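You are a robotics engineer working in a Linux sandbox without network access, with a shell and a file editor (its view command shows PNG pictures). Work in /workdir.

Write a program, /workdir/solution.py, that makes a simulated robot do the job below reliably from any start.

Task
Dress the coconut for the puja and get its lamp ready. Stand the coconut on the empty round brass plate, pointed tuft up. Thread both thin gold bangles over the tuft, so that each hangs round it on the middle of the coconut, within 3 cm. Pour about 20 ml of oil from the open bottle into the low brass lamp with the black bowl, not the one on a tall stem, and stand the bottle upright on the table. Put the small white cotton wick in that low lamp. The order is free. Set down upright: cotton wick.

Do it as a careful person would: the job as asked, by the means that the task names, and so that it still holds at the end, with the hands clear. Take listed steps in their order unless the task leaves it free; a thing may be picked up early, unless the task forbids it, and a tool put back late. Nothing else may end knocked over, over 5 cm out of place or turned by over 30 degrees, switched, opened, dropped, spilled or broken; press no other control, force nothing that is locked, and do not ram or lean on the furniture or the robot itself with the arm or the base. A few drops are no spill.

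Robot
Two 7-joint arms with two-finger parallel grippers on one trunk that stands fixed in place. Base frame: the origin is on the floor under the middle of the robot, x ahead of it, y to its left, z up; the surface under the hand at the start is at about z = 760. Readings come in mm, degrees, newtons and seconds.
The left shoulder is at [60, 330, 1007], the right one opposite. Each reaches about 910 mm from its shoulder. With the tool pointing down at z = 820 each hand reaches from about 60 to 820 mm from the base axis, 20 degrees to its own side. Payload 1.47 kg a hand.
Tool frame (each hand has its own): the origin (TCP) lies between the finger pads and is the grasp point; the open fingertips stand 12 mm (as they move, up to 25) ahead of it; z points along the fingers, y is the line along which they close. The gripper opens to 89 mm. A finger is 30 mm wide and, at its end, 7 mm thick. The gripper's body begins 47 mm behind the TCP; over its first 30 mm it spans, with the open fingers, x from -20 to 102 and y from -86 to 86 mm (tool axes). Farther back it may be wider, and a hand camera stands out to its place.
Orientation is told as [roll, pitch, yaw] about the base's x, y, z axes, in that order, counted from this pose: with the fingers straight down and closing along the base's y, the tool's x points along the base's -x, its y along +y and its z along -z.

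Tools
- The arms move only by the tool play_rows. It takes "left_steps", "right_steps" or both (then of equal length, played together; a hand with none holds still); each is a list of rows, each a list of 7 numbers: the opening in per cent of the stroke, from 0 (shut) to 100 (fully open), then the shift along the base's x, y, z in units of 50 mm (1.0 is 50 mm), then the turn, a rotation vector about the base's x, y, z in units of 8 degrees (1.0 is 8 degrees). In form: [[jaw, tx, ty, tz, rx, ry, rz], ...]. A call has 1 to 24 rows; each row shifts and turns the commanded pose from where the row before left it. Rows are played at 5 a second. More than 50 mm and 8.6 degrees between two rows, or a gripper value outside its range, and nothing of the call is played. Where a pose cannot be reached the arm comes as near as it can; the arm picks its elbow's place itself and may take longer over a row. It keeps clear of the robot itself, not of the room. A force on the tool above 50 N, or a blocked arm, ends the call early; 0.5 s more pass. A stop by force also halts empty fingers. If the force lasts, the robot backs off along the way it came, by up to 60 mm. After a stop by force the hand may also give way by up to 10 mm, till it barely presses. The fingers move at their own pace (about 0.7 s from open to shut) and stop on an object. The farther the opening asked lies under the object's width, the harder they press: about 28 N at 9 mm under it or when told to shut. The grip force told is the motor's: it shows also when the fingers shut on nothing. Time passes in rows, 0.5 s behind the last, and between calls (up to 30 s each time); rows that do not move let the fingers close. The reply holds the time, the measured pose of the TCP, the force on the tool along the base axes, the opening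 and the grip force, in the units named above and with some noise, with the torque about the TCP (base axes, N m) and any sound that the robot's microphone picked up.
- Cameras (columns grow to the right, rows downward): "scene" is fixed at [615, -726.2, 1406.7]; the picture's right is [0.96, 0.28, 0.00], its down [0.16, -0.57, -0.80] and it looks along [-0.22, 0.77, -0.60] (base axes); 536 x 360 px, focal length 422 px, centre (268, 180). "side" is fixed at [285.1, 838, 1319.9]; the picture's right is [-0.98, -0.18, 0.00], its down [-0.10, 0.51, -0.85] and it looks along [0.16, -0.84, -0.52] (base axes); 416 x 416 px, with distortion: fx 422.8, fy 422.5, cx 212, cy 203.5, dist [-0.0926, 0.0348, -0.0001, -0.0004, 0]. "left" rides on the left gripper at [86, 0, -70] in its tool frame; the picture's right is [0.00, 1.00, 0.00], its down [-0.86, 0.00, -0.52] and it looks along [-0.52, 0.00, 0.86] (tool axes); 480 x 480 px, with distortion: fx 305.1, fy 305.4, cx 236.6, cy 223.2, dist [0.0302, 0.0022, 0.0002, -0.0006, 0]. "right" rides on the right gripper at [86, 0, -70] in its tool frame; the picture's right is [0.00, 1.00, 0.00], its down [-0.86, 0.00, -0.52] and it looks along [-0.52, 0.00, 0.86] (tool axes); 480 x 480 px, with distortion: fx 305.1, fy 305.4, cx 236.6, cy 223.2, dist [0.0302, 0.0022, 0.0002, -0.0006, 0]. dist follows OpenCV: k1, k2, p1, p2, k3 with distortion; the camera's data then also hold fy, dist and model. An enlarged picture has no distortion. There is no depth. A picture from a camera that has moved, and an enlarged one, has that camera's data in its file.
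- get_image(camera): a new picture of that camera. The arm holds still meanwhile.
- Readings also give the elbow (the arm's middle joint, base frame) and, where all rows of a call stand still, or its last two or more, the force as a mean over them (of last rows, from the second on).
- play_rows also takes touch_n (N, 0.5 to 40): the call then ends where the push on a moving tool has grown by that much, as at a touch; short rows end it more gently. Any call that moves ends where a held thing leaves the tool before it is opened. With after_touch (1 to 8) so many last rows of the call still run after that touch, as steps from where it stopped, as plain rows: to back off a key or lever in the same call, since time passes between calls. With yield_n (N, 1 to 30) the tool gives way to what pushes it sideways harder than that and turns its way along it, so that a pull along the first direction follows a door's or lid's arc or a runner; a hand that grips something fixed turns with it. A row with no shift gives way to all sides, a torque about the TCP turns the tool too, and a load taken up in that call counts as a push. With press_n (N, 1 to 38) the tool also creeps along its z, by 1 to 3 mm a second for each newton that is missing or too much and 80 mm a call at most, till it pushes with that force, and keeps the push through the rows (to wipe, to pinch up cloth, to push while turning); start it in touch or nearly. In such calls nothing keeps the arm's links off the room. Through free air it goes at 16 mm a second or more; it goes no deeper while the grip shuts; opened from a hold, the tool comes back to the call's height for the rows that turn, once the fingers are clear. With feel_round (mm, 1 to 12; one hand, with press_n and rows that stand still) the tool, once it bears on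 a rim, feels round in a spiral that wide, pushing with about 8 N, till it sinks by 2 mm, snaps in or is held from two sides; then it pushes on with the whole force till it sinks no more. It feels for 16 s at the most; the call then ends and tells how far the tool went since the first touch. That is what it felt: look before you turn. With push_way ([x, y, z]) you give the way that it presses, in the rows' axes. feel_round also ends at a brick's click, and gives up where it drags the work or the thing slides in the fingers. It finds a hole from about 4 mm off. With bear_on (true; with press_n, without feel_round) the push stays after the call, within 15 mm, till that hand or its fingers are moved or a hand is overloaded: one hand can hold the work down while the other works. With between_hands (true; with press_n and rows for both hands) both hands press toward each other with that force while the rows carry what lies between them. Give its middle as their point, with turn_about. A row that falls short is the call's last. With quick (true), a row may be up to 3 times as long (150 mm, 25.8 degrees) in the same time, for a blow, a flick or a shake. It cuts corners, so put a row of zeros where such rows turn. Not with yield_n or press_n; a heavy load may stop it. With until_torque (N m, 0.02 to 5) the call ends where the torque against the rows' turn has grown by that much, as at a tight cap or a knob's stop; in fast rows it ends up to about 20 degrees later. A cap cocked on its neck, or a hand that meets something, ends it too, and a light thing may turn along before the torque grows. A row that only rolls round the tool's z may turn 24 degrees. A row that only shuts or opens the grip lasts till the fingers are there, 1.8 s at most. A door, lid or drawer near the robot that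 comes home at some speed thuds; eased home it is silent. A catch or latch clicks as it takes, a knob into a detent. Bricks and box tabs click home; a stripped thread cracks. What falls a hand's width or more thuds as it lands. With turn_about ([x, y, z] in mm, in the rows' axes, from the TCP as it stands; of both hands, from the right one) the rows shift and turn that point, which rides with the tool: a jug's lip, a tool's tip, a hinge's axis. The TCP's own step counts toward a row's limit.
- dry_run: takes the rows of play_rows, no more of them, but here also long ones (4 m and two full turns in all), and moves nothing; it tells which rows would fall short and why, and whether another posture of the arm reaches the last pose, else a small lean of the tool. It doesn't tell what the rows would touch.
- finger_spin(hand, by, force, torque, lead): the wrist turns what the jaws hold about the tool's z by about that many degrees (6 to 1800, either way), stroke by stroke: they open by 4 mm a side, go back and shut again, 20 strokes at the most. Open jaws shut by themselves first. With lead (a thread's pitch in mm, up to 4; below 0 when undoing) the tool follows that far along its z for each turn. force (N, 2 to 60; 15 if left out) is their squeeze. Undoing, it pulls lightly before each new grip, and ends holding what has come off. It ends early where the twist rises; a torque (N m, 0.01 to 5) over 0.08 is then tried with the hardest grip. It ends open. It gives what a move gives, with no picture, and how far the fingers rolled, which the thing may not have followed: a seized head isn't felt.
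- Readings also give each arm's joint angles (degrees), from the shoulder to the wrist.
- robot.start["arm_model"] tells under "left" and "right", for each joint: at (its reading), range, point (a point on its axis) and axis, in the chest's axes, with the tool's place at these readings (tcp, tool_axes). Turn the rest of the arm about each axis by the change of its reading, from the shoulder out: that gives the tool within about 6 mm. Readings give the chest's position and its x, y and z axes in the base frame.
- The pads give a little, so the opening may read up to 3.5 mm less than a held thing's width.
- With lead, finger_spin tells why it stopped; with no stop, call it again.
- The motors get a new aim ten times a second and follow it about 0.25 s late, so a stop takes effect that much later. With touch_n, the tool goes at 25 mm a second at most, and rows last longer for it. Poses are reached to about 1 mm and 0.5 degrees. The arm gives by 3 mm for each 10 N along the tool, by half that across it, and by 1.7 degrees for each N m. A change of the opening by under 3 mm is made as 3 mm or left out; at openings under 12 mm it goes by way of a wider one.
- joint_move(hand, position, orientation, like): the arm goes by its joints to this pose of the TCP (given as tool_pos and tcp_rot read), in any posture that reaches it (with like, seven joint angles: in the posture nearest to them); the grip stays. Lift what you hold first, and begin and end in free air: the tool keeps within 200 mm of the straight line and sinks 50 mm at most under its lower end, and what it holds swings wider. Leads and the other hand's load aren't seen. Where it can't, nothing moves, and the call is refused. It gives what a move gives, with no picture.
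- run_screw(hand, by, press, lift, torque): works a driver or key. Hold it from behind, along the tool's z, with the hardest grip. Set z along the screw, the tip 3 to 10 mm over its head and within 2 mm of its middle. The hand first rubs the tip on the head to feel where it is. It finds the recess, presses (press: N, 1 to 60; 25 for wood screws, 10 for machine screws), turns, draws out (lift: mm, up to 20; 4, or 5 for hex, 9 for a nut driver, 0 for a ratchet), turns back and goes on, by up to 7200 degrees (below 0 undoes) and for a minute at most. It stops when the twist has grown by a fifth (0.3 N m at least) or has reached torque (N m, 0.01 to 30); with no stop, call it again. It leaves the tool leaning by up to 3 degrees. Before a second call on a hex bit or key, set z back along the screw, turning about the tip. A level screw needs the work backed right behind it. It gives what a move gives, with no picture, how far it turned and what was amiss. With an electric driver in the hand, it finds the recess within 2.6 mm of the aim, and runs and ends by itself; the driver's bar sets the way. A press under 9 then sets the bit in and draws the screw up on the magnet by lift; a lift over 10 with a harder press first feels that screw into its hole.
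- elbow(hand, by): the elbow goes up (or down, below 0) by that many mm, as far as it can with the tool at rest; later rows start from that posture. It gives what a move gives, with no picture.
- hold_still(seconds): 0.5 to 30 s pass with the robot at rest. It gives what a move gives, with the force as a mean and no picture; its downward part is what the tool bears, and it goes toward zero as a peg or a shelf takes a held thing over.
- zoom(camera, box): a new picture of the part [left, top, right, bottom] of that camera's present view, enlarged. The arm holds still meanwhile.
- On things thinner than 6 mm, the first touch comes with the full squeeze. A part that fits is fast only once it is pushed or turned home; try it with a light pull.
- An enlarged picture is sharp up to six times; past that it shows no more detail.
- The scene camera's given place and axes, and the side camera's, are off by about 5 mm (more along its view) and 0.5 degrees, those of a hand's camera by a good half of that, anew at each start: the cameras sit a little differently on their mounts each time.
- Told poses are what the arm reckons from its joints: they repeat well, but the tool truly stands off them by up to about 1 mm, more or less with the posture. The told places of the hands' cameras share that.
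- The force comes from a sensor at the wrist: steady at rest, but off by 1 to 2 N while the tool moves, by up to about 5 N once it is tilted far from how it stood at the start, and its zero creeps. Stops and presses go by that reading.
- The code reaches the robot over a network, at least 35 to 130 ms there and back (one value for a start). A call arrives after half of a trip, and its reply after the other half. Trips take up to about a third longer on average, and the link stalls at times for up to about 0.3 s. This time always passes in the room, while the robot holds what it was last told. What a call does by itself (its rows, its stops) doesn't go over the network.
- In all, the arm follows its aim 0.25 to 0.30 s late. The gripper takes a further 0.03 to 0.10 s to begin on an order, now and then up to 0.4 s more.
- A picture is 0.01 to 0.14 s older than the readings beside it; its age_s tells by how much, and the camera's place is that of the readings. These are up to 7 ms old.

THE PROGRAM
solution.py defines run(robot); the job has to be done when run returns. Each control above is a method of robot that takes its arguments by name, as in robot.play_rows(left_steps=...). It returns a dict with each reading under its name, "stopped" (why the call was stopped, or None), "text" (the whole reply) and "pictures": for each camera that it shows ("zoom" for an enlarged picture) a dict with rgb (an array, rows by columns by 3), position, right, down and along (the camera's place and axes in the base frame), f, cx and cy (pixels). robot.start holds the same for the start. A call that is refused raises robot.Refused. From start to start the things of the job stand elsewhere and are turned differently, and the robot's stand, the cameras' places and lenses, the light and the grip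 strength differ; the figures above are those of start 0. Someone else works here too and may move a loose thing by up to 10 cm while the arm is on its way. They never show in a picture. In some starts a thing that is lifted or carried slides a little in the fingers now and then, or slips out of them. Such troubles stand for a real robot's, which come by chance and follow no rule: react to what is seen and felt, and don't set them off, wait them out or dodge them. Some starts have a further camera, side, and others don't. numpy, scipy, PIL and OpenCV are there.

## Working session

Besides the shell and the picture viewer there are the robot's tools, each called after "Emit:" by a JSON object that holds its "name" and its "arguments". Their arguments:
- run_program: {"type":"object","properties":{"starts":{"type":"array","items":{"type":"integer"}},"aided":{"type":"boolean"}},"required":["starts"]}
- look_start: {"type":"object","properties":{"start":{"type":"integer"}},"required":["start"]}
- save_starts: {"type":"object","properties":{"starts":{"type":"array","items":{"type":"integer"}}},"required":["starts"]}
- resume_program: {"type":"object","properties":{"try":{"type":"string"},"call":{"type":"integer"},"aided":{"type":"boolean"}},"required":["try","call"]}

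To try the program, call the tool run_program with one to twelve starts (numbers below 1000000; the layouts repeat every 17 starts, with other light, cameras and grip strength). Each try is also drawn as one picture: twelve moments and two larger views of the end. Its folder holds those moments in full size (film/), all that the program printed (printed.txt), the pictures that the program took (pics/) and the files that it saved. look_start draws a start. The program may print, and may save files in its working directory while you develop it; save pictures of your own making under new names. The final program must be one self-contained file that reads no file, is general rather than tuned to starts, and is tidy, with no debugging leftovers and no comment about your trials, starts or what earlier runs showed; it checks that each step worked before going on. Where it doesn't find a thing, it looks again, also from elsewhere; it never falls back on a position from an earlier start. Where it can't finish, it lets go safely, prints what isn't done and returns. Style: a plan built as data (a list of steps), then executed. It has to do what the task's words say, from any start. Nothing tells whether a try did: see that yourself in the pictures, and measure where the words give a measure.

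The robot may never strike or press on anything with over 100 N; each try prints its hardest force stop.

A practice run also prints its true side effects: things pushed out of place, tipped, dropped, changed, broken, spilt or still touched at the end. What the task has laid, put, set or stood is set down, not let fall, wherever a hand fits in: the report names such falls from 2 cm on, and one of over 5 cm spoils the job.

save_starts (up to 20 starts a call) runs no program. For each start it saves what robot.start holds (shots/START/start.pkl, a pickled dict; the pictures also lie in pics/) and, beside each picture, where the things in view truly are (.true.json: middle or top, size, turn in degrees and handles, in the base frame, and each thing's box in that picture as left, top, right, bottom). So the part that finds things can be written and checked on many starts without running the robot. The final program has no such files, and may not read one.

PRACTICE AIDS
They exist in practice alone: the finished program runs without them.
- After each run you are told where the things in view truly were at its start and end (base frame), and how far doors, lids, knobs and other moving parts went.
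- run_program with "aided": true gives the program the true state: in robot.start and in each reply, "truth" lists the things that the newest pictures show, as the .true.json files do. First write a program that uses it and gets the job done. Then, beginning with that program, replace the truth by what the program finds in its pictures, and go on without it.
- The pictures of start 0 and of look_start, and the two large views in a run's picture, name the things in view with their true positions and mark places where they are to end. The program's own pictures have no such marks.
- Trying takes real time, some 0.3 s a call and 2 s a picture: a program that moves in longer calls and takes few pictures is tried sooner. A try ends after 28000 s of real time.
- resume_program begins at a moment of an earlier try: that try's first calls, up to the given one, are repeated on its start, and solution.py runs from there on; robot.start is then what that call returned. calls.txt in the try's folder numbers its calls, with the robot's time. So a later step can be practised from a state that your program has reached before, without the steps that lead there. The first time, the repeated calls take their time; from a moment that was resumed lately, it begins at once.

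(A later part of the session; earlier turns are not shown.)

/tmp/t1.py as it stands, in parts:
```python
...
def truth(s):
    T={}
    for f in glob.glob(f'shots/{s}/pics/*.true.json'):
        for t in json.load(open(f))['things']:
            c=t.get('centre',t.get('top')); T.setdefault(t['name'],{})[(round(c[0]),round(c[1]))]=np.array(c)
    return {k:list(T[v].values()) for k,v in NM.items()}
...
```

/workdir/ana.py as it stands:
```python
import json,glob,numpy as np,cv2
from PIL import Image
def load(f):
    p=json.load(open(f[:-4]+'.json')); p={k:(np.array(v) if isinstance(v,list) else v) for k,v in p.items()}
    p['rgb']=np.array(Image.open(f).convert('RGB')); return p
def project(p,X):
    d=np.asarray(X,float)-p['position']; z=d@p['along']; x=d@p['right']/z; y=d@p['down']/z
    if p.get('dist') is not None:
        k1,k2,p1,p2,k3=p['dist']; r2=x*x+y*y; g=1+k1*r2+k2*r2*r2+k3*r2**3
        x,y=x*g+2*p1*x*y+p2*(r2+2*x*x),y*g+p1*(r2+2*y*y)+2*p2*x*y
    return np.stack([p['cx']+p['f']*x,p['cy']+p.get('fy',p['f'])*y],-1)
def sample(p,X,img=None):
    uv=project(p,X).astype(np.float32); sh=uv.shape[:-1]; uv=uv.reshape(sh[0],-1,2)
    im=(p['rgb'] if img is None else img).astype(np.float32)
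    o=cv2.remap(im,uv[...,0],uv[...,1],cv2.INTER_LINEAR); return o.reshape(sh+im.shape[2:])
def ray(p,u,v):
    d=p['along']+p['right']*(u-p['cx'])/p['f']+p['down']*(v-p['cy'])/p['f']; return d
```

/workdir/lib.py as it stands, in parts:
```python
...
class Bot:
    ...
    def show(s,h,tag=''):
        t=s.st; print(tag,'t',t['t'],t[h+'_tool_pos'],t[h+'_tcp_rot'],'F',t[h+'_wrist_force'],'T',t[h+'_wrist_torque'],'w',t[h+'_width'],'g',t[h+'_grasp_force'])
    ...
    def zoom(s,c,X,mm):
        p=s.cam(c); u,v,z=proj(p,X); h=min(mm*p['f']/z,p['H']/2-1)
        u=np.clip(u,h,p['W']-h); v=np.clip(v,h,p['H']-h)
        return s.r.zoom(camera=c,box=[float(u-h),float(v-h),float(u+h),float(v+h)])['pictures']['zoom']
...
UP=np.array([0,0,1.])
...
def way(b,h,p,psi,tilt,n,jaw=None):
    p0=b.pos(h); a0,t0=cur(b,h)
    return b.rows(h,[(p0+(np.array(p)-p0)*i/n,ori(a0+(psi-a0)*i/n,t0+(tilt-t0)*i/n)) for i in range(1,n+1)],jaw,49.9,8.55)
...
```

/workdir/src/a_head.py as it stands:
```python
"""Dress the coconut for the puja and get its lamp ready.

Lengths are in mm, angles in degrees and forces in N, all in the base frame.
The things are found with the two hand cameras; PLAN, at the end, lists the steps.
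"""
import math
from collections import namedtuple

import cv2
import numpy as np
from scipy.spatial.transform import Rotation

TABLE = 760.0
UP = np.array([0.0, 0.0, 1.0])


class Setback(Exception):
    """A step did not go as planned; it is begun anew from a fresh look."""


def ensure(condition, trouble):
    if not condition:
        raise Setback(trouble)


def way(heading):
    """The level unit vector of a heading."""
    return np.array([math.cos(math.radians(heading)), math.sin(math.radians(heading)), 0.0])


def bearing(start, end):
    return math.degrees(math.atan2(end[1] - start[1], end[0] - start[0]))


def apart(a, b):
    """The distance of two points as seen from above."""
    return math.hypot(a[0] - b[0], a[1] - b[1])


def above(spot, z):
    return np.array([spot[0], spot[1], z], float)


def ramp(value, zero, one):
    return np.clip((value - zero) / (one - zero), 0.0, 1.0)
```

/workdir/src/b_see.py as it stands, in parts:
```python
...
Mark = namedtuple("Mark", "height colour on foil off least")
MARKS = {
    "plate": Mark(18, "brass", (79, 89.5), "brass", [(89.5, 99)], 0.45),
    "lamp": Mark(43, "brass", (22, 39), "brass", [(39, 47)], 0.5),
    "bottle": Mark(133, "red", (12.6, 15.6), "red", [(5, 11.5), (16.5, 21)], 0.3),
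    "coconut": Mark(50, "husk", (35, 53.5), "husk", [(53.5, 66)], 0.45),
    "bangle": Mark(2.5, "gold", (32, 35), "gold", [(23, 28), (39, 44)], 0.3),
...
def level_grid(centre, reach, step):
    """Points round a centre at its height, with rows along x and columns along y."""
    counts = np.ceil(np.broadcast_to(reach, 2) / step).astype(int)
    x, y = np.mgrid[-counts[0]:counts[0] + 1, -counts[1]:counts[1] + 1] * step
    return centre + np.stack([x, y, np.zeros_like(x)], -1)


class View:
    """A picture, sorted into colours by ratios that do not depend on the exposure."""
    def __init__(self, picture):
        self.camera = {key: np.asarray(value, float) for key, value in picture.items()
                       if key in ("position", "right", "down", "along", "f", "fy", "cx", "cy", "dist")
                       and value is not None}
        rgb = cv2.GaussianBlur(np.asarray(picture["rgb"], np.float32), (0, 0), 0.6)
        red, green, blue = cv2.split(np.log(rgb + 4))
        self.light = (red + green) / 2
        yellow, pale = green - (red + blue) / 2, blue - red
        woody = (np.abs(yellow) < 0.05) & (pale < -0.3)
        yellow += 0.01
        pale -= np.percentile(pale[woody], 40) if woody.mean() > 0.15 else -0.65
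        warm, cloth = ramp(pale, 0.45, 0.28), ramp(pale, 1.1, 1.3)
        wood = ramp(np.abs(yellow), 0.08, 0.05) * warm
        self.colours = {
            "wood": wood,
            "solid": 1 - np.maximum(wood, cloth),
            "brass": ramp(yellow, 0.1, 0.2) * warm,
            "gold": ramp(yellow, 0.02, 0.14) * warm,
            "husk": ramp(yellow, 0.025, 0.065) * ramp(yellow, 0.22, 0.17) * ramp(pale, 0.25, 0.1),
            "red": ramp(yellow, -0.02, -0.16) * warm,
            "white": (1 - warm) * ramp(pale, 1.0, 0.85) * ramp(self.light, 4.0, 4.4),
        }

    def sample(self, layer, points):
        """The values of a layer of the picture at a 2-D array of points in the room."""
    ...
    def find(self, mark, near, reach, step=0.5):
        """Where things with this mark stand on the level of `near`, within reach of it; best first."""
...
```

View /workdir/v/a.png

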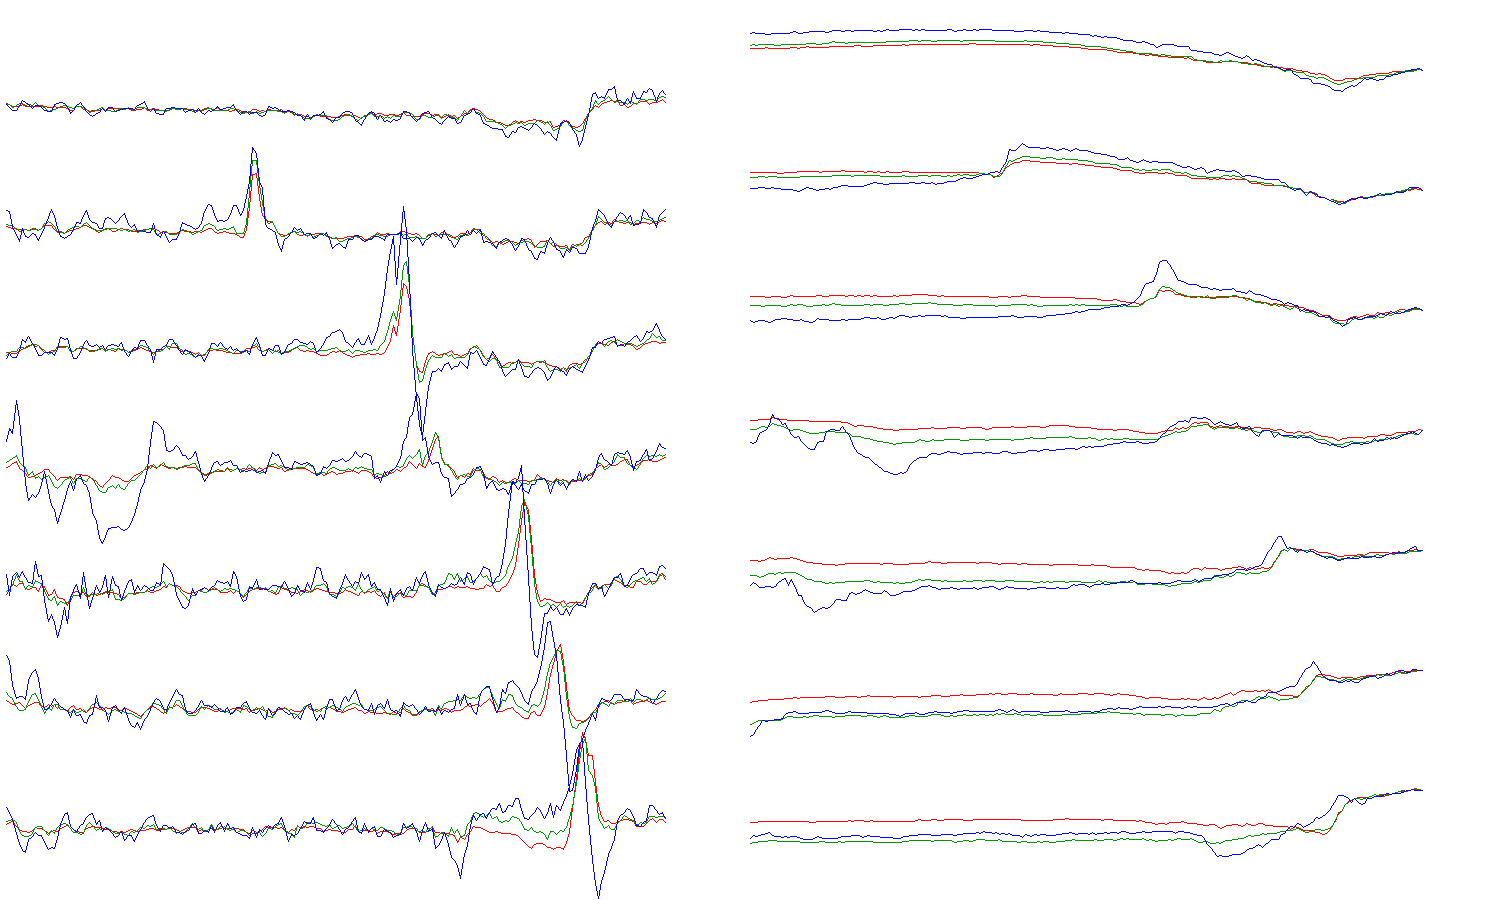

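```bash
cd /workdir; cat > src/c_move.py <<'E'
# ---------------------------------------------------------------- moving

CAMERA = np.array([86.0, 0.0, -70.0])   # a hand's camera, in its tool frame
CAMERA_LEAN = 31                        # the tilt at which that camera looks straight down
STROKE = 89.0                           # the widest opening
HIGH = TABLE + 205                      # a tool at this height passes over all the things
SHOULDERS = {"left": np.array([60.0, 330.0, 1007.0]), "right": np.array([60.0, -330.0, 1007.0])}


class Pose(namedtuple("Pose", "at heading tilt")):
    """A tool with its camera toward `heading` and its fingers raised that way by `tilt` from straight down."""

    @classmethod
    def placing(cls, local, at, heading, tilt):
        """The pose that puts a point of the tool at a place."""
        return cls(at - cls(at, heading, tilt).axes @ local, heading, tilt)

    @property
    def axes(self):
        cos, sin = math.cos(math.radians(self.tilt)), math.sin(math.radians(self.tilt))
        x, z = cos * way(self.heading) + sin * UP, sin * way(self.heading) - cos * UP
        return np.column_stack([x, way(self.heading - 90), z])

    def shifted(self, shift):
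        return self._replace(at=self.at + shift)

    def at_height(self, z):
        return self._replace(at=above(self.at, z))

    def toward(self, other, share):
        return Pose(*(a + (b - a) * share for a, b in zip(self, other)))


def fingertips(opening):
    """How far the fingertips stand ahead of the tool's centre."""
    return float(np.interp(opening, [27, 49, 62, 71, 80, 89], [25, 23.1, 20.5, 18.6, 15.6, 12]))


def eased(count):
    """Shares of a way that starts and ends gently."""
    return (1 - np.cos(np.linspace(0, math.pi, count + 1)[1:])) / 2


class Hand:
    """One arm: its readings and the pose that it was last sent to."""

    def __init__(self, name, readings):
        self.name, self.readings = name, readings
        self.shoulder = SHOULDERS[name]
        self.side = 1 if name == "left" else -1
        self.opening = STROKE
        self.take_stand()

    def read(self, what):
        return np.asarray(self.readings[f"{self.name}_{what}"], float)

    def facing(self, spot):
        return bearing(self.shoulder, spot)

    def take_stand(self):
        """Go on from where the tool is; the last joint tells how far round it has wound."""
        at = self.read("tool_pos")
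        self.axes = Rotation.from_euler("xyz", self.read("tcp_rot"), degrees=True).as_matrix() * [-1, 1, -1]
        heading = bearing((0, 0), self.axes[:, 1]) + 90
        tilt = math.degrees(math.atan2(self.axes[:, 2] @ way(heading), -self.axes[2, 2]))
        wound = self.facing(at) + self.side * self.read("joint angles")[6]
        self.pose = Pose(at, heading + 360 * round((wound - heading) / 360), tilt)

    def rows(self, path):
        rows, at, axes = [], self.pose.at, self.axes
        for pose in path:
            turn = Rotation.from_matrix(pose.axes @ axes.T).as_rotvec(degrees=True)
            rows.append([100 * self.opening / STROKE, *((pose.at - at) / 50).tolist(), *(turn / 8).tolist()])
            at, axes = pose.at, pose.axes
        return rows


class Body:
    """The robot's controls, in terms of poses."""

    def __init__(self, robot):
        self.robot = robot
        self.readings = dict(robot.start)
        self.hands = [Hand(name, self.readings) for name in ("left", "right")]

    def other(self, hand):
        return self.hands[hand is self.hands[0]]

    def nearest(self, spot):
        return min(self.hands, key=lambda hand: apart(hand.shoulder, spot))

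    def play(self, paths, **options):
        """Take hands along paths of equal length; returns why that ended early, if it did."""
        for first in range(0, len(next(iter(paths.values()))), 24):
            parts = {hand: path[first:first + 24] for hand, path in paths.items()}
            reply = self.robot.play_rows(**{f"{hand.name}_steps": hand.rows(part) for hand, part in parts.items()},
                                         **options)
            self.readings.update(reply)
            stopped = reply["stopped"] or ("a pose is out of reach" if "out of reach" in reply["text"] else None)
            for hand, part in parts.items():
                hand.pose, hand.axes = part[-1], part[-1].axes
                if stopped:
                    hand.take_stand()
            if stopped:
                return stopped
        return None

    def follow(self, paths, **options):
        stopped = self.play(paths, **options)
        ensure(not stopped, stopped)

    def move(self, goals, speed=45, spin=7.5, **options):
        """Take hands straight to their goals, by at most `speed` mm and `spin` degrees a row."""
        span = max(max(np.linalg.norm(goal.at - hand.pose.at) / speed,
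                       math.hypot(goal.heading - hand.pose.heading, goal.tilt - hand.pose.tilt) / spin)
                   for hand, goal in goals.items())
        shares = eased(max(1, math.ceil(span * math.pi / 2)))
        self.follow({hand: [hand.pose.toward(goal, share) for share in shares] for hand, goal in goals.items()},
                    **options)

    def travel(self, goals, **options):
        """Like move, but up and over all the things."""
        low = {hand: hand.pose.at_height(HIGH) for hand in goals if hand.pose.at[2] < HIGH - 1}
        if low:
            self.move(low, speed=30)
        self.move({hand: goal.at_height(max(HIGH, goal.at[2])) for hand, goal in goals.items()}, **options)
        low = {hand: goal for hand, goal in goals.items() if goal.at[2] < HIGH - 1}
        if low:
            self.move(low, speed=25)

    def feel_down(self, hand, depth, speed=1.5, force=2.5):
        """Lower a hand by up to `depth`; returns whether it touched something on the way."""
        start, count = hand.pose, max(1, math.ceil(depth / speed))
        path = [start.shifted(-UP * depth * (row + 1) / count) for row in range(count)]
        stopped = self.play({hand: path}, touch_n=force)
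        ensure(not stopped or "as much as was asked" in stopped, stopped)
        return bool(stopped)

    def grip(self, hand, opening):
        """Set the fingers; returns the opening that they come to."""
        hand.opening = opening
        self.play({hand: [hand.pose]})
        return float(hand.read("width"))

    def forces(self, seconds):
        """The mean force on each tool while the robot stands still."""
        self.readings.update(self.robot.hold_still(seconds=seconds))
        return {hand: hand.read("mean force") for hand in self.hands}

    def reaches(self, paths):
        reply = self.robot.dry_run(**{f"{hand.name}_steps": hand.rows(path) for hand, path in paths.items()})
        dbg('dry', {k: v for k, v in reply.items() if 'short' in k})
        return not any("would fall short" in key for key in reply)

    def look(self, hand):
        return View(self.robot.get_image(camera=hand.name)["pictures"][hand.name])

    def look_closely(self, hand, spot, radius):
        """An enlarged view of what lies round a point."""
        x, y, z = hand.pose.axes.T @ (spot - hand.pose.at) - CAMERA
        cos, sin = math.cos(math.radians(CAMERA_LEAN)), math.sin(math.radians(CAMERA_LEAN))
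        down, depth = -cos * x - sin * z, cos * z - sin * x
        picture = self.robot.start["pictures"][hand.name]
        size = min(np.shape(picture["rgb"])[:2])
        half = min(picture["f"] * radius / depth, size / 2 - 1)
        u, v = np.clip([picture["cx"] + picture["f"] * y / depth, picture["cy"] + picture["f"] * down / depth],
                       half, size - half)
        box = [float(edge) for edge in (u - half, v - half, u + half, v + half)]
        return View(self.robot.zoom(camera=hand.name, box=box)["pictures"]["zoom"])


E
cat > src/d_scene.py <<'E'
# ---------------------------------------------------------------- the table and the room on it

# Each thing as stacked cylinders (radius, height), to keep the hands clear of it.
SHAPES = {
    "plate": [(90, 18)],
    "lamp": [(47, 43), (9, 52)],
    "bottle": [(26, 110), (16, 149)],
    "coconut": [(54, 80), (44, 104), (27, 128), (13, 161)],
    "bangle": [(35, 6)],
    "wick": [(9, 29)],
}
WORK_AREA = (np.array([540.0, 0.0, TABLE]), (250, 650))   # its middle and half its size
CLUTTER_TOP = TABLE + 130
CELL = 5.0


def hand_balls(opening):
    """Balls (x, y, z, radius) in the tool frame that fill the hand."""
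    tip, pad = fingertips(opening), opening / 2
    link = np.interp(opening, [30, STROKE], [56, 76]), np.interp(opening, [30, STROKE], [-47, -70])
    paired = [(11, pad + 4, tip - 4, 5), (-11, pad + 4, tip - 4, 5), (0, pad + 4, tip - 25, 14),
              (0, pad + 7, tip - 45, 15), (0, *link, 12), (3, 28, -75, 28), (0, 22, -120, 36)]
    single = [(3, 0, -75, 28), (-42, 0, -101, 25), (93, 0, -83, 21), (60, 0, -108, 12),
              (0, 0, -170, 50), (0, 0, -245, 60)]
    return np.array(paired + [(x, -y, z, radius) for x, y, z, radius in paired] + single, float)


class Scene:
    """Where the things stand, where the table is bare and where other bulky things are."""

    def __init__(self):
        self.things = {kind: [] for kind in MARKS}
        self.cells = level_grid(*WORK_AREA, CELL)
        self.bare = self.free = None

    def __getitem__(self, kind):
        return self.things[kind][0]

    def survey(self, views):
        """Map the table from views of all of it; returns the kinds of things that they show."""
        def anywhere(*names):
            return np.max([view.sample(view.colours[name], self.cells) for view in views for name in names], 0) > 0.5

        x, y = self.cells[:, 0, 0], self.cells[0, :, 1]
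        wood = anywhere("wood")
        edge = x[np.argmax(wood[:, np.abs(y) < 500].mean(1) > 0.4)]
        shown = set()
        for kind, mark in MARKS.items():
            sightings = [seen for view in views for seen in view.find(mark, *WORK_AREA, step=1.5)]
            dbg(kind, [(round(s.score, 2), s.at[:2].round().tolist()) for s in sightings])
            places = []
            for seen in sorted(sightings, key=lambda seen: -seen.score):
                if seen.at[0] > edge and all(apart(seen.at, place) > 25 for place in places):
                    places.append(seen.at)
            if places:
                shown.add(kind)
            if places or kind in ("bangle", "wick"):
                self.things[kind] = places[:2 if kind == "bangle" else 1]
        bulky = ~anywhere("flat", "brass", "husk") & (self.cells[..., 0] > edge)
        for plate in self.things["plate"]:
            bulky &= np.linalg.norm(self.cells - plate, axis=-1) > 90
        bulky = cv2.morphologyEx(bulky.astype(np.uint8), cv2.MORPH_OPEN, np.ones((13, 13), np.uint8))
        self.free = CELL * cv2.distanceTransform(1 - bulky, cv2.DIST_L2, 5)
        self.bare = CELL * cv2.distanceTransform(np.pad(wood, 1).astype(np.uint8), cv2.DIST_L2, 5)[1:-1, 1:-1]
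        dbg('edge', edge)
        return shown

    def note(self, kind, place):
        """Correct the place of the thing of this kind that was known to be nearest."""
        others = sorted(self.things[kind], key=lambda known: apart(known, place))[1:]
        self.things[kind] = [place] + others

    def crowding(self, poses, opening, but=(), load=()):
        """By how many mm a hand at these poses, with the balls of its load, comes too near to things."""
        balls = np.vstack([hand_balls(opening), np.reshape(load, (-1, 4))])
        centres = np.concatenate([pose.at + balls[:, :3] @ pose.axes.T for pose in poses])
        radii = np.tile(balls[:, 3], len(poses))
        gap = 15.0
        for kind, places in self.things.items():
            for place in places if kind not in but else ():
                for radius, height in SHAPES[kind]:
                    aside = np.linalg.norm(centres[:, :2] - place[:2], axis=1) - radius
                    over = centres[:, 2] - place[2] - height
                    outside = np.hypot(np.maximum(aside, 0), np.maximum(over, 0))
                    gap = min(gap, np.min(outside + np.minimum(np.maximum(aside, over), 0) - radii))
        cell = np.clip(np.round((centres - self.cells[0, 0])[:, :2] / CELL).astype(int), 0,
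                       np.subtract(self.free.shape, 1))
        low = centres[:, 2] - radii < CLUTTER_TOP
        clutter = np.maximum(radii + 25 - self.free[cell[:, 0], cell[:, 1]], 0)[low]
        return 15.0 - gap + 0.02 * clutter.sum() / len(poses)


def strain(hand, pose):
    """By how many mm a pose takes the wrist out of the range where the arm works well."""
    reach = np.linalg.norm(pose.at - 247 * pose.axes[:, 2] - hand.shoulder)
    return max(0.0, 350 - reach, reach - 640)


E
python3 - <<'E'
s=open('/workdir/src/b_see.py').read()
s=s.replace('''            "solid": 1 - np.maximum(wood, cloth),
''','''            "flat": np.maximum(wood, cloth),
            "solid": 1 - np.maximum(wood, cloth),
''')
open('/workdir/src/b_see.py','w').write(s)
E
grep -rn "dry_run" runs/*/solution.py | head -3; grep -rn "fall short" runs/*/printed.txt runs/*/log.txt 2>/dev/null | head -3 | cut -c1-600; sed -n 1,60p runs/010_start1/solution.py
```

```text
runs/002_start10/solution.py:26:    r=robot.dry_run(right_steps=[[100,0,0,-1,0,0,0],[100,20,0,0,0,0,0]]); print(r)
runs/002_start10/printed.txt:15:{'stopped': None, 'text': 'right hand would fall short: row 2 (row 2: joint 7 at its end (1 is at the shoulder); short by 650.0 mm and 0.0 degrees; no clear posture reaches the last pose from here)', 'right hand would fall short': 'row 2 (row 2: joint 7 at its end (1 is at the shoulder); short by 650.0 mm and 0.0 degrees; no clear posture reaches the last pose from here)', 'truth': [{'name': 'coconut', 'centre': [571.0, 185.0, 838.0], 'size': [108.0, 105.0, 156.0], 'yaw': 4.0, 'tilt': 0, 'foot_top_z': [760.0, 916.0]}, {'name': 'brass flower plate', 'centre': [54
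import sys; sys.path.insert(0,'/workdir')
from lib import *
def run(robot):
    import contextlib
    with open('log.txt','w') as f, contextlib.redirect_stdout(f): go(robot)
def go(robot):
    b=Bot(robot)
    C=b.thing('coconut'); P=b.thing('brass flower plate')
    a=78 if C[1]>300 else 88; u=hd(a); J=100
    psi={'right':a,'left':a-180}; tilt={'right':52,'left':52}
    def tcp(h,r,z,C):
        R=ori(psi[h],tilt[h]); return np.array([C[0],C[1],z])-hd(psi[h])*r-R@[15,0,12]
    def sh(tag):
        t=b.st; print(tag,*[(t[h+'_tool_pos'],t[h+'_wrist_force'],t[h+'_width'],t[h+'_grasp_force']) for h in('left','right')],'gap %.1f'%((b.pos('left')-b.pos('right'))@u))
    mv(b,'left',tcp('left',80,1000,C),psi['left'],tilt['left'],jaw=J)
    mv(b,'right',tcp('right',80,1000,C),psi['right'],tilt['right'],jaw=J)
    for A,B,z,kw in((C,P,805,dict(press_n=11,between_hands=True)),(P,C,809,{})):
        both(b,*[way(b,h,tcp(h,56,z+2,A),psi[h],tilt[h],10)+shift(J,[0,0,0],2) for h in('left','right')])
        both(b,*[way(b,h,tcp(h,33,z,A),psi[h],tilt[h],5) for h in('left','right')]); sh('near')
        if kw: both(b,shift(J,[0,0,0],10),shift(J,[0,0,0],10),**kw); sh('press')
        else:
            for i in range(8):
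                both(b,shift(J,-u*2,2),shift(J,u*2,2)); sh('in')
                if (np.array(b.st['left_wrist_force'])-b.st['right_wrist_force'])@u>20: break
        r=both(b,shift(J,[0,0,28],6),shift(J,[0,0,28],6),**kw); sh('lift')
        if r['stopped']: return
        b.weigh('left',2); sh('hold'); b.pic('left'); b.pic('right')
        d=B-A; d[2]=0
        r=both(b,shift(J,d,20),shift(J,d,20),**kw); sh('carry')
        if r['stopped']: return
        b.weigh('left',2); sh('hold'); b.pic('left'); b.pic('right')
        r=both(b,shift(J,[0,0,-16],4),shift(J,[0,0,-16],4),**kw); sh('lower')
        for i in range(7):
            r=both(b,shift(J,[0,0,-3],2),shift(J,[0,0,-3],2),**kw); sh('lower')
            if b.st['left_wrist_force'][2]+b.st['right_wrist_force'][2]>-1: break
        both(b,shift(J,u*8,4)+shift(J,u*20,4),shift(J,-u*8,4)+shift(J,-u*20,4)); sh('out'); b.pic('left')
```

```bash
cd /workdir; cat > src/e_gauge.py <<'E'
# ---------------------------------------------------------------- measuring the oil

# The inside of the lamp's bowl: radius, height over the table, and the ml that fill it so far.
BOWL = np.array([(6, 22, 0.2), (20, 22, 1.5), (26, 22.2, 3), (28, 23, 4.5), (29.5, 25, 10),
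                 (32, 29, 22), (33.25, 31, 28.5), (34.5, 34.5, 41), (35, 36.5, 49)])
LAMP_RIM = Mark(43, "brass", (36.5, 39), "brass", [(39, 41.5)], -0.2)


class Gauge:
    """A hand camera that reads the oil in the lamp off its edge on the far wall of the bowl."""

    def __init__(self, body, hand, lamp):
        self.body, self.hand, self.lamp = body, hand, lamp
        self.lamp = self.find_rim(self.look(), 14, 0.25)
        arc = np.r_[0, np.cumsum(np.hypot(*np.diff(BOWL[:, :2], axis=0).T))]
        radius, height, self.ml = (np.interp(np.arange(0, arc[-1], 0.2), arc, column) for column in BOWL.T)
        spokes = np.array([way(hand.pose.heading + turn) for turn in range(-70, 71, 2)])
        self.wall = self.lamp + radius[:, None, None] * spokes + height[:, None, None] * UP

    @staticmethod
    def stand(hand, lamp):
        """Where the hand watches from: its own side, flat enough to see under the bottle's neck."""
        heading = -90 * hand.side
        return Pose.placing(CAMERA, lamp - 322 * way(heading) + 300 * UP, heading, 56)

    def look(self):
        return self.body.look_closely(self.hand, self.lamp + 30 * UP, 60)

    def find_rim(self, view, reach, step):
        found = view.find(LAMP_RIM, self.lamp, reach, step)
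        dbg('rim', found[:1])
        ensure(found and apart(found[0].at, self.lamp) < reach - 1, "the lamp is not where it was")
        return found[0].at

    def read(self):
        """The ml of oil in the lamp."""
        view = self.look()
        self.find_rim(view, 7, 1.0)
        light = cv2.blur(view.sample(view.green, self.wall), (3, 3))
        rise = np.median(light[6:] - light[:-6], axis=1)
        dbg('rise', round(float(rise.max()), 3), round(self.ml[rise.argmax() + 3], 1))
        return float(self.ml[rise.argmax() + 3]) if rise.max() > 0.035 else 0.0


E
cat > src/f_job.py <<'E'
# ---------------------------------------------------------------- the job

# Places to see the table from, as (x, y to the hand's own side, z, tilt); the hands rest at the first.
LOOKOUTS = [(400, 280, 1250, 37), (520, 480, 1180, 28), (520, 150, 1180, 28), (400, 330, 1110, 28)]

OIL_ML = 20.0
BOTTLE_TILT, BOTTLE_GRIP, BOTTLE_TOP, BOTTLE_MOUTH = 65, 72, 148, 12.6
CRADLE_TILT, CRADLE_HEIGHT = 52, 45
CRADLE_CORNER = np.array([15.0, 0.0, 12.0])   # between the upper corners of the open fingertips
CRADLE_WIDE, CRADLE_NEAR, CRADLE_FORCE = 56, 33, 10
PLATE_FLOOR, LAMP_FLOOR = 4, 22
WICK_GRIP = 37                                # the tool's height over the foot of the wick it holds
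BANGLE_SEAT = 114                             # how high on the coconut a bangle comes to rest

HUNG_BANGLE = Mark(BANGLE_SEAT + 2, "brass", (32, 35), "brass", [(23, 28), (39, 44)], 0.15)
LAMP_WICK = MARKS["wick"]._replace(foil="white", least=0.35)


class Job:
    def __init__(self, robot):
        self.body = Body(robot)
        self.scene = Scene()

    # ------------------------------------------------ looking

    def withdraw(self, lookout=LOOKOUTS[0]):
        x, y, z, tilt = lookout
        self.body.travel({hand: Pose.placing(CAMERA, np.array([x, hand.side * y, z]), 0, tilt)
                          for hand in self.body.hands})
        for hand in self.body.hands:
            if hand.opening < STROKE:
                self.body.grip(hand, STROKE)

    def survey(self, *needed):
        """Look over the table, from further places until the needed things are seen."""
        views = []
        for lookout in LOOKOUTS:
            self.withdraw(lookout)
            views += [self.body.look(hand) for hand in self.body.hands]
            missing = set(needed) - self.scene.survey(views)
            if not missing:
                break
        if len(views) > 2:
            self.withdraw()
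        ensure(not missing, f"could not find the {' and the '.join(sorted(missing))}")

    def confirm(self, view, kind, slack, mark=None):
        """The exact place of a thing that should still be where it was last seen."""
        known = self.scene[kind]
        found = view.find(mark or MARKS[kind], known, slack + 4)
        dbg('confirm', kind, known.round(1), found[:1])
        ensure(found and apart(found[0].at, known) < slack, f"the {kind} is not where it was")
        self.scene.note(kind, found[0].at)
        return found[0].at

    def from_above(self, hand, spot):
        """An enlarged view from straight over a place on the table."""
        self.body.travel({hand: Pose.placing(CAMERA, above(spot, TABLE + 345), hand.facing(spot), 22)})
        return self.body.look_closely(hand, spot + 40 * UP, 125)

    def inspect(self, hand, kind):
        return self.confirm(self.from_above(hand, self.scene[kind]), kind, 22)

    def roomiest(self, hand, at, opening, but):
        """The pose, fingers down, that leaves a hand the most room at a point."""
        def cost(pose):
            return (self.scene.crowding([pose, pose.shifted(50 * UP)], opening, but)
                    + abs(pose.heading - hand.facing(at)) / 60)
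        best = min((Pose(at, hand.facing(at) + turn, 0) for turn in range(-150, 151, 10)), key=cost)
        dbg('roomiest', hand.name, best, round(cost(best), 1))
        return best

    def close_in(self, hand, kind, pose):
        """Come down over a small thing with the fingers open, looking at it on the way."""
        self.body.travel({hand: pose.at_height(HIGH)})
        place = self.confirm(self.body.look_closely(hand, self.scene[kind], 75), kind, 15)
        self.body.move({hand: pose._replace(at=above(place, TABLE + 75))}, speed=25)
        return self.confirm(self.body.look_closely(hand, place, 60), kind, 8)

    # ------------------------------------------------ the oil

    def pour_oil(self):
        self.survey("bottle", "lamp")
        body, hand = self.body, self.body.nearest(self.scene["lamp"])
        watcher = body.other(hand)
        lamp, bottle = self.inspect(hand, "lamp"), self.inspect(hand, "bottle")
        grasp, heading = self.plan_pour(hand, bottle, lamp)
        body.travel({hand: self.before(grasp).at_height(HIGH), watcher: Gauge.stand(watcher, lamp)})
        body.move({hand: self.before(grasp)}, speed=25)
        self.confirm(body.look(hand), "bottle", 14)
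        try:
            body.move({hand: grasp}, speed=10, touch_n=5)
            self.confirm(body.look(hand), "bottle", 12)
            empty = body.forces(1.0)[hand]
            ensure(42 < body.grip(hand, 0) < 54, "the fingers did not close on the bottle")
            try:
                body.move({hand: grasp.shifted(12 * UP)}, speed=6)
                weight = (empty - body.forces(1.5)[hand])[2]
                dbg('weight', weight)
                ensure(weight > 0.3, "the bottle did not lift")
                self.empty_into_lamp(hand, Gauge(body, watcher, lamp), grasp, heading, weight)
            finally:
                self.stand_bottle(hand, grasp)
        finally:
            body.grip(hand, STROKE)
            body.move({hand: self.before(hand.pose)}, speed=15)
        self.inspect(hand, "bottle")

    @staticmethod
    def before(grasp):
        return grasp.shifted(40 * UP - 85 * way(grasp.heading))

    @staticmethod
    def lip_in_hand(grasp, foot):
        """The pouring edge of an upright bottle that stands at `foot`, in the tool frame."""
        return grasp.axes.T @ (foot + BOTTLE_TOP * UP + BOTTLE_MOUTH * way(grasp.heading) - grasp.at)

    @staticmethod
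    def tipped(lip, lamp, heading, angle):
        """The pose that tips the bottle by an angle, its lip as low over the lamp as its body allows."""
        back = np.interp(angle, [0, 30, 60], [60, 30, 8])
        height = np.interp(angle, [0, 30, 60, 75, 90, 105], [208, 165, 112, 85, 68, 64])
        return Pose.placing(lip, lamp - back * way(heading) + height * UP, heading, BOTTLE_TILT - angle)

    def plan_pour(self, hand, bottle, lamp):
        """The grasp and the heading to pour along; both come from the side, where the wrist turns freely."""
        turns = [-hand.side * turn for turn in range(45, 121, 15)]
        grasps = [Pose(bottle + BOTTLE_GRIP * UP - 5 * way(heading), heading, BOTTLE_TILT)
                  for heading in hand.facing(bottle) + np.array(turns)]
        lip = self.lip_in_hand(grasps[0], bottle)
        pours = [[self.tipped(lip, lamp, hand.facing(lamp) + turn, angle) for angle in (0, 30, 60, 80, 100)]
                 for turn in turns]

        def cost(poses, spot, but):
            return (3 * self.scene.crowding(poses, STROKE, but) + max(strain(hand, pose) for pose in poses)
                    + abs(abs(poses[0].heading - hand.facing(spot)) - 60) / 10)

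        options = [(cost([grasp, self.before(grasp)], bottle, ["bottle"]), grasp) for grasp in grasps]
        ways = [(cost(poses, lamp, ["bottle", "lamp"]), poses) for poses in pours]
        pairs = sorted(((a + b, grasp, poses) for a, grasp in options for b, poses in ways), key=lambda pair: pair[0])
        for total, grasp, poses in pairs[:12]:
            dbg('pour plan', round(total, 1), grasp, poses[0].heading)
            before = self.before(grasp)
            if self.body.reaches({hand: [before.at_height(HIGH), before, grasp, grasp.shifted(60 * UP), *poses]}):
                return grasp, poses[0].heading
        raise Setback("found no way to hold the bottle over the lamp")

    def bottle_in_hand(self, hand, upright, camera):
        """The bottle's lip in the tool frame, from its collar as seen by the camera that stood at `upright`."""
        view = self.body.look(hand)
        view.camera = camera
        foot = upright.at + 5 * way(upright.heading) - BOTTLE_GRIP * UP
        found = [seen for slid in range(-6, 27, 2) for seen in view.find(MARKS["bottle"], foot - slid * UP, 14)[:1]]
        ensure(found, "the bottle has shifted in the fingers")
        best = max(found, key=lambda seen: seen.score)
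        dbg('in hand', round(best.score, 2), (best.at - foot).round(1))
        return self.lip_in_hand(upright, best.at)

    def empty_into_lamp(self, hand, gauge, grasp, heading, weight):
        body, lamp, upright = self.body, self.scene["lamp"], hand.pose
        camera = body.look(hand).camera
        lip = self.bottle_in_hand(hand, upright, camera)
        angle = 0.0

        def tip(to, spin):
            nonlocal angle
            count = max(1, math.ceil(abs(to - angle) / spin))
            path = [self.tipped(lip, lamp, heading, angle + (to - angle) * share) for share in eased(count)]
            try:
                body.follow({hand: path})
            finally:
                angle = BOTTLE_TILT - hand.pose.tilt

        body.move({hand: grasp.shifted(60 * UP)}, speed=15)
        body.move({hand: self.tipped(lip, lamp, heading, 0)}, speed=25, spin=6)
        try:
            tip(50, 3.5)
            lip = self.bottle_in_hand(hand, upright, camera)
            brink = min(84.0, 82 - 18 * (weight - 1.0))
            for _ in range(4):
                poured = gauge.read()
                dbg('poured', poured, brink)
                if poured > OIL_ML - 2.5:
                    return
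                tip(brink, 2)
                flow, clock = 0.0, body.readings["t"]
                while poured + 0.9 * flow < OIL_ML and angle < 104:
                    wanted = np.clip((OIL_ML - poured) / 6, 0.7, 1.6)
                    tip(angle + np.clip(0.6 * (wanted - flow) / wanted, -1.0, 0.6 if poured == 0 else 0.4), 2)
                    level = max(poured, gauge.read())
                    flow = 0.35 * flow + 0.65 * (level - poured) / (body.readings["t"] - clock)
                    poured, clock = level, body.readings["t"]
                    dbg('pour', clock, round(angle, 2), round(poured, 1), round(flow, 2))
                brink = angle - 2
                tip(angle - 12, 6)
                body.forces(2.0)
            raise Setback("the bottle gives too little oil")
        finally:
            tip(0, 3.5)

    def stand_bottle(self, hand, grasp):
        """Put the bottle back where it stood, down to a touch."""
        body = self.body
        if hand.pose.at[2] > grasp.at[2] + 30:
            body.move({hand: grasp.shifted(60 * UP)}, speed=25, spin=6)
            body.move({hand: grasp.shifted(30 * UP)}, speed=12)
        body.feel_down(hand, hand.pose.at[2] - grasp.at[2] + 6, speed=2)

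    # ------------------------------------------------ the coconut

    def cradle(self, foot, axis, radius):
        """Both open hands round a coconut at `foot`, their fingertips at a radius from its axis."""
        poses = {}
        for hand in self.body.hands:
            heading = axis - 90 - 90 * hand.side
            corner = foot + CRADLE_HEIGHT * UP - radius * way(heading)
            poses[hand] = Pose.placing(CRADLE_CORNER, corner, heading, CRADLE_TILT)
        return poses

    def plan_cradle(self, start, end):
        """The line along which the hands hold the coconut between them."""
        def cost(axis):
            stands = [self.cradle(foot, axis, radius) for foot in (start, end) for radius in (CRADLE_WIDE, 24)]
            return abs(axis - 90) / 10 + sum(
                2 * self.scene.crowding([stand[hand] for stand in stands], STROKE, ["coconut", "plate"])
                + max(strain(hand, stand[hand]) for stand in stands) / 3 for hand in self.body.hands)
        dbg('cradle', [(axis, round(cost(axis), 1)) for axis in range(50, 131, 10)])
        return min(range(50, 131, 5), key=cost)

    def stands_upright(self, view, coconut):
        """Seen from above, the fibres of an upright coconut run out from its axis like spokes."""
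        radius = np.arange(12, 40, 0.5)
        spokes = np.array([way(turn) for turn in np.arange(0, 360, 1.0)])
        height = np.interp(radius, [12, 30, 45], [140, 114, 80])
        husk = view.sample(view.green, coconut + radius[:, None, None] * spokes + height[:, None, None] * UP)
        across, along = (np.abs(np.diff(husk, axis=axis)).mean() for axis in (1, 0))
        dbg('spokes', across / along)
        return across > 1.1 * along

    def stand_coconut(self):
        self.survey("coconut", "plate")
        body = self.body
        hand = body.nearest(self.scene["coconut"])
        plate = self.inspect(hand, "plate")
        view = self.from_above(hand, self.scene["coconut"])
        coconut = self.confirm(view, "coconut", 22)
        ensure(self.stands_upright(view, coconut), "the coconut is not upright")
        if apart(coconut, plate) < 25:
            return
        axis = self.plan_cradle(coconut, plate + PLATE_FLOOR * UP)
        over = (HIGH - TABLE - CRADLE_HEIGHT + 5) * UP
        for hand, pose in sorted(self.cradle(coconut + over, axis, CRADLE_WIDE + 15).items(),
                                 key=lambda item: item[0] is not hand):
            body.travel({hand: pose})
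        body.move(self.cradle(coconut + 115 * UP, axis, CRADLE_WIDE), speed=20)
        coconut = np.mean([self.confirm(body.look(hand), "coconut", 20) for hand in body.hands], axis=0)
        foot = coconut + (PLATE_FLOOR * UP if apart(coconut, plate) < 60 else 0)
        try:
            body.move(self.cradle(foot, axis, CRADLE_WIDE), speed=10, touch_n=5)
            self.carry_coconut(foot, axis)
        finally:
            for hand in body.hands:
                hand.take_stand()
            body.move({hand: hand.pose.shifted(-32 * way(hand.pose.heading)) for hand in body.hands}, speed=8)
            body.move({hand: hand.pose.at_height(HIGH) for hand in body.hands}, speed=25)
        self.survey("coconut", "plate")
        view = self.from_above(body.nearest(self.scene["coconut"]), self.scene["coconut"])
        coconut = self.confirm(view, "coconut", 22)
        ensure(self.stands_upright(view, coconut), "the coconut is not upright")
        ensure(apart(coconut, self.confirm(view, "plate", 22)) < 25, "the coconut is not on the middle of the plate")

    def carry_coconut(self, foot, axis):
        """Take the coconut between the open hands, carry it low to the plate and let the plate take its weight."""
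        body, radius = self.body, CRADLE_NEAR
        empty = body.forces(0.5)

        def bearing_on_hands():
            """The squeeze between the hands and the weight that they carry."""
            pushes = {hand: hand.read("wrist_force") - empty[hand] for hand in body.hands}
            dbg('cradle', radius, [(hand.read('tool_pos'), p.round(1)) for hand, p in pushes.items()])
            return (sum(hand.side * push @ way(axis) for hand, push in pushes.items()) / 2,
                    -sum(push[2] for push in pushes.values()))

        body.move(self.cradle(foot, axis, radius), speed=6)
        while bearing_on_hands()[0] < CRADLE_FORCE:
            radius -= 1.5
            ensure(radius > 12, "the hands did not close on the coconut")
            body.move(self.cradle(foot, axis, radius), speed=2)
        lift, resting = 36, foot
        try:
            body.move(self.cradle(foot + lift * UP, axis, radius), speed=7)
            ensure(bearing_on_hands()[1] > 3, "the coconut did not lift")
            for _ in range(3):
                plate = self.scene["plate"]
                body.move(self.cradle(plate + lift * UP, axis, radius), speed=18)
                ensure(bearing_on_hands()[1] > 3, "the coconut slipped from the hands")
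                if self.plate_under_hands():
                    resting = self.scene["plate"] + PLATE_FLOOR * UP
                    break
            ensure(resting is not foot, "lost sight of the plate")
        finally:
            height = 16
            body.move(self.cradle(above(resting, foot[2] + lift), axis, radius), speed=18)
            body.move(self.cradle(resting + height * UP, axis, radius), speed=6)
            while bearing_on_hands()[1] > 0.8 and height > -12:
                height -= 2
                body.move(self.cradle(resting + height * UP, axis, radius), speed=2)

    def plate_under_hands(self):
        """Whether the plate, mostly hidden by the coconut, is still in its place; if not, notes where it is."""
        known = self.scene["plate"]
        found = [seen for hand in self.body.hands
                 for seen in self.body.look(hand).find(MARKS["plate"]._replace(least=0.1), known, 115, 1.0)[:1]]
        dbg('plate under', known, found)
        if not found:
            return False
        seen = max(found, key=lambda seen: seen.score)
        if apart(seen.at, known) < 12:
            return True
        self.scene.note("plate", seen.at)
        return False

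    # ------------------------------------------------ the bangles

    def thread_bangle(self):
        self.survey("coconut", "bangle")
        body, hand = self.body, self.body.nearest(self.scene["bangle"])
        view = self.from_above(hand, self.scene["coconut"])
        coconut = self.confirm(view, "coconut", 22)
        ensure(self.stands_upright(view, coconut), "the coconut is not upright")
        pose = self.roomiest(hand, above(self.scene["bangle"], TABLE + fingertips(STROKE)), STROKE, ["bangle"])
        bangle = self.close_in(hand, "bangle", pose)
        body.move({hand: pose._replace(at=above(bangle, pose.at[2] + 16))}, speed=15)
        ensure(body.feel_down(hand, 24) and hand.pose.at[2] < pose.at[2] + 2.5, "the fingers did not reach the table")
        dbg('table', hand.pose.at)
        # The fingertips advance as they close; the hand gives way so that they just brush the table.
        for rise, opening in ((3.5, 78), (3.5, 0)):
            body.move({hand: hand.pose.shifted(rise * UP)})
            width = body.grip(hand, opening)
        pick = hand.pose
        try:
            ensure(62 < width < 72, "the fingers did not close on the bangle")
            body.move({hand: pick.shifted(15 * UP)}, speed=6)
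            body.travel({hand: Pose(above(coconut, HIGH), hand.facing(coconut), 0)}, speed=35)
            self.confirm(body.look(hand), "coconut", 22, MARKS["coconut"]._replace(least=0.2))
            ensure(hand.read("width") > 62, "the bangle slipped from the fingers")
            seat = TABLE + PLATE_FLOOR + BANGLE_SEAT + fingertips(width)
            body.move({hand: hand.pose.at_height(seat + 22)}, speed=10, touch_n=4)
            touched = body.feel_down(hand, 36, force=2)
            dbg('seat', hand.pose.at, seat)
            ensure(touched, "the bangle did not meet the coconut")
        except Setback:
            if hand.read("width") > 62:
                body.travel({hand: pick.shifted(25 * UP)})
                body.feel_down(hand, 28)
            raise
        finally:
            body.grip(hand, STROKE)
        hung = self.from_above(hand, coconut).find(HUNG_BANGLE, coconut, 20)
        dbg('hung', hung)
        ensure(hung, "the bangle is not round the tuft")

    # ------------------------------------------------ the wick

    def handover_spot(self):
        """A bare place on the table that both hands reach, on the way from the wick to the lamp."""
        scene = self.scene

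        def distance(place):
            return np.linalg.norm(scene.cells[..., :2] - place[:2], axis=-1)

        cost = distance(scene["wick"]) + 0.5 * distance(scene["lamp"]) + 40 * np.maximum(55 - scene.bare, 0)
        for hand in self.body.hands:
            cost += 10 * np.maximum(distance(hand.shoulder) - 590, 0)
        for place in scene.things["coconut"] + scene.things["bottle"] + scene.things["lamp"]:
            cost += 10 * np.maximum(160 - distance(place), 0)
        return scene.cells[np.unravel_index(cost.argmin(), cost.shape)]

    def wick_upright(self, hand, foot, mark):
        """Whether the wick is at this place and, seen from above, shows no stem beside its bulb."""
        self.body.travel({hand: Pose.placing(CAMERA, above(foot, TABLE + 320), hand.facing(foot), 22)})
        view = self.body.look_closely(hand, foot, 50)
        found = view.find(mark, foot, 25)
        if not found:
            return False
        grid = level_grid(found[0].at + 8 * UP, 24, 0.5)
        radius = np.linalg.norm(grid - grid[48, 48], axis=-1)
        stem = view.sample(view.colours["white"], grid)[(radius > 12) & (radius < 22)].sum() * 0.25
        dbg('wick', found[0], 'stem', stem)
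        return stem < 10

    def carry_wick(self, hand, foot, onto=None):
        """Take the wick by its stem and stand it at `foot`, which is on the thing `onto` or on the table."""
        body = self.body
        body.grip(hand, 32)
        pick = self.roomiest(hand, self.scene["wick"] + WICK_GRIP * UP, 32, ["wick"])
        pick = pick._replace(at=self.close_in(hand, "wick", pick) + WICK_GRIP * UP)
        body.move({hand: pick}, speed=8, touch_n=4)
        width = body.grip(hand, 0)
        dbg('wick width', width)
        goal = self.roomiest(hand, foot + WICK_GRIP * UP, 20, ["wick", onto])
        try:
            ensure(1.0 < width < 7, "the fingers did not close on the wick")
            self.carry_low(hand, goal)
            if onto:
                place = self.confirm(body.look(hand), onto, 16, MARKS[onto]._replace(least=0.2))
                goal = goal._replace(at=above(place, goal.at[2]))
            ensure(hand.read("width") > 1.0, "the wick slipped from the fingers")
        except Setback:
            goal = pick
            if hand.read("width") > 1.0:
                self.carry_low(hand, goal)
            raise
        finally:
            if hand.read("width") > 1.0:
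                body.move({hand: goal.shifted(12 * UP)}, speed=12)
                touched = body.feel_down(hand, 16, speed=1, force=1.5)
                dbg('wick down', touched, hand.pose.at, goal.at)
            body.grip(hand, 20)
            body.move({hand: hand.pose.shifted(30 * UP)}, speed=8)
        return above(goal.at, foot[2])

    def carry_low(self, hand, goal):
        """Bring the wick over a goal, no higher than the things on the way require."""
        bulb = (0, 0, WICK_GRIP - 8, 9)
        for z in np.arange(max(hand.pose.at[2], goal.at[2]) + 15, HIGH + 25, 10):
            path = [hand.pose.toward(goal, share).at_height(z) for share in np.linspace(0, 1, 30)]
            if self.scene.crowding(path, 5, ["wick"], bulb) < 2:
                break
        dbg('carry at', z)
        self.body.move({hand: path[0]}, speed=15)
        self.body.move({hand: path[-1]}, speed=30)

    def place_wick(self):
        self.survey("wick", "lamp")
        hand = self.body.nearest(self.scene["lamp"])
        if apart(hand.shoulder, self.scene["wick"]) > 650:
            self.carry_wick(self.body.other(hand), self.handover_spot())
            self.survey("wick", "lamp")
        lamp = self.inspect(hand, "lamp")
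        foot = self.carry_wick(hand, lamp + LAMP_FLOOR * UP, "lamp")
        ensure(self.wick_upright(hand, foot, LAMP_WICK), "the wick does not stand in the lamp")


E
cat > src/g_run.py <<'E'
# ---------------------------------------------------------------- the plan

Step = namedtuple("Step", "name action tries")
PLAN = [
    Step("pour the oil and stand the bottle back", Job.pour_oil, 4),
    Step("stand the coconut on the plate", Job.stand_coconut, 4),
    Step("thread the first bangle", Job.thread_bangle, 5),
    Step("thread the second bangle", Job.thread_bangle, 5),
    Step("stand the wick in the lamp", Job.place_wick, 5),
]


def attempt(robot, action, name):
    """Runs an action; returns whether it went through."""
    try:
        action()
    except (Setback, robot.Refused) as trouble:
        print(f"{name}: {trouble}")
        dbg('SETBACK', name, trouble)
        return False
    return True


def run(robot):
    robot = dbg_start(robot)  # dbg
    job = Job(robot)
    undone = [step.name for step in PLAN
              if not any(attempt(robot, lambda: step.action(job), step.name) for _ in range(step.tries))]
    attempt(robot, job.withdraw, "take the hands clear")
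    print("Not done: " + "; ".join(undone) if undone else "All steps are done.")
E
python3 - <<'E'
s=open('/workdir/src/b_see.py').read()
s=s.replace("        self.light = (red + green) / 2\n","        self.green = green\n").replace("ramp(self.light, 4.0, 4.4)","ramp(green, 4.0, 4.4)")
open('/workdir/src/b_see.py','w').write(s)
E
cat > src/dev.py <<'E'
_LOG = None
def dbg(*a):
    if _LOG:
        with np.printoptions(precision=1, suppress=True, legacy='1.25'):
            print(*a, file=_LOG, flush=True)
class _Proxy:
    def __init__(s, r): s.r = r; s.start = r.start; s.Refused = r.Refused; s.n = 0
    def __getattr__(s, name):
        def f(**k):
            s.n += 1
            r = getattr(s.r, name)(**k)
            if name == 'play_rows':
                o = [f"#{s.n} t{r['t']}", len(k.get('left_steps') or k.get('right_steps'))]
                for h in ('left', 'right'):
                    if h + '_steps' in k:
                        o += [h[0], r[h+'_tool_pos'], 'F', r[h+'_wrist_force'], 'w', r[h+'_width'], 'J', [round(j) for j in r[h+'_joint angles']]]
                if r['stopped']: o.append('STOP ' + r['stopped'][:110])
                o += [l[:200] for l in r['text'].split('\n') if 'short' in l or 'sound' in l or 'heard' in l]
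                dbg('   ', *o)
            elif name in ('get_image', 'zoom'): dbg('    ', f"#{s.n}", name, k['camera'])
            return r
        return f
def dbg_start(robot):
    global _LOG
    _LOG = open('log.txt', 'w')
    return _Proxy(robot)
E
cat > build.py <<'E'
import glob,sys,re
src=''.join(open(f).read() for f in sorted(glob.glob('/workdir/src/[a-z]_*.py')))
if sys.argv[1:]==['final']:
    src=''.join(l for l in src.splitlines(True) if not re.match(r'\s*dbg\(',l) and not l.rstrip().endswith('# dbg'))
else:
    src+='\n\n'+open('/workdir/src/dev.py').read()+''.join('\n'+open(f).read() for f in sys.argv[1:])
open('/workdir/solution.py','w').write(src); compile(src,'s','exec'); print(src.count('\n'),'lines')
E
python3 build.py
python3 - <<'E'
import sys; sys.path.insert(0,'/tmp')
from t1 import truth
from ana import *
import solution as S
S._LOG=sys.stdout
for s in (0,1,2,5,9):
    T=truth(s); v=S.View(load(sorted(glob.glob(f'runs/011_start{s}/pics/*_zoom.png'))[7])); c=v.find(S.MARKS['coconut'],S.above(T['coconut'][0],760),20)[0].at
    for d in (0,5,10,20): S.Job.stands_upright(None,v,c+[d,0,0])
E
```

```text
951 lines
spokes 3.0051615
spokes 2.5935292
spokes 1.8219459
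spokes 1.0496868
spokes 3.0244777
spokes 2.6495924
spokes 1.8614665
spokes 1.0300081
spokes 2.9055388
spokes 2.403357
spokes 1.6986458
spokes 0.9743389
spokes 2.9386723
spokes 2.452613
spokes 1.7465245
spokes 1.006683
spokes 2.9517474
spokes 2.5100663
spokes 1.7881593
spokes 0.9954717
```

```bash
cd /workdir; ls src; sed -i 's/return across > 1.1 \* along/return across > 1.4 * along/' src/f_job.py; python3 build.py; ls runs | tail -3; python3 -m pyflakes solution.py 2>&1 | head
```

```text
a_head.py
b_see.py
c_move.py
d_scene.py
dev.py
e_gauge.py
f_job.py
g_run.py
951 lines
011_start6
011_start8
011_start9
python3.13: No module named pyflakes
```

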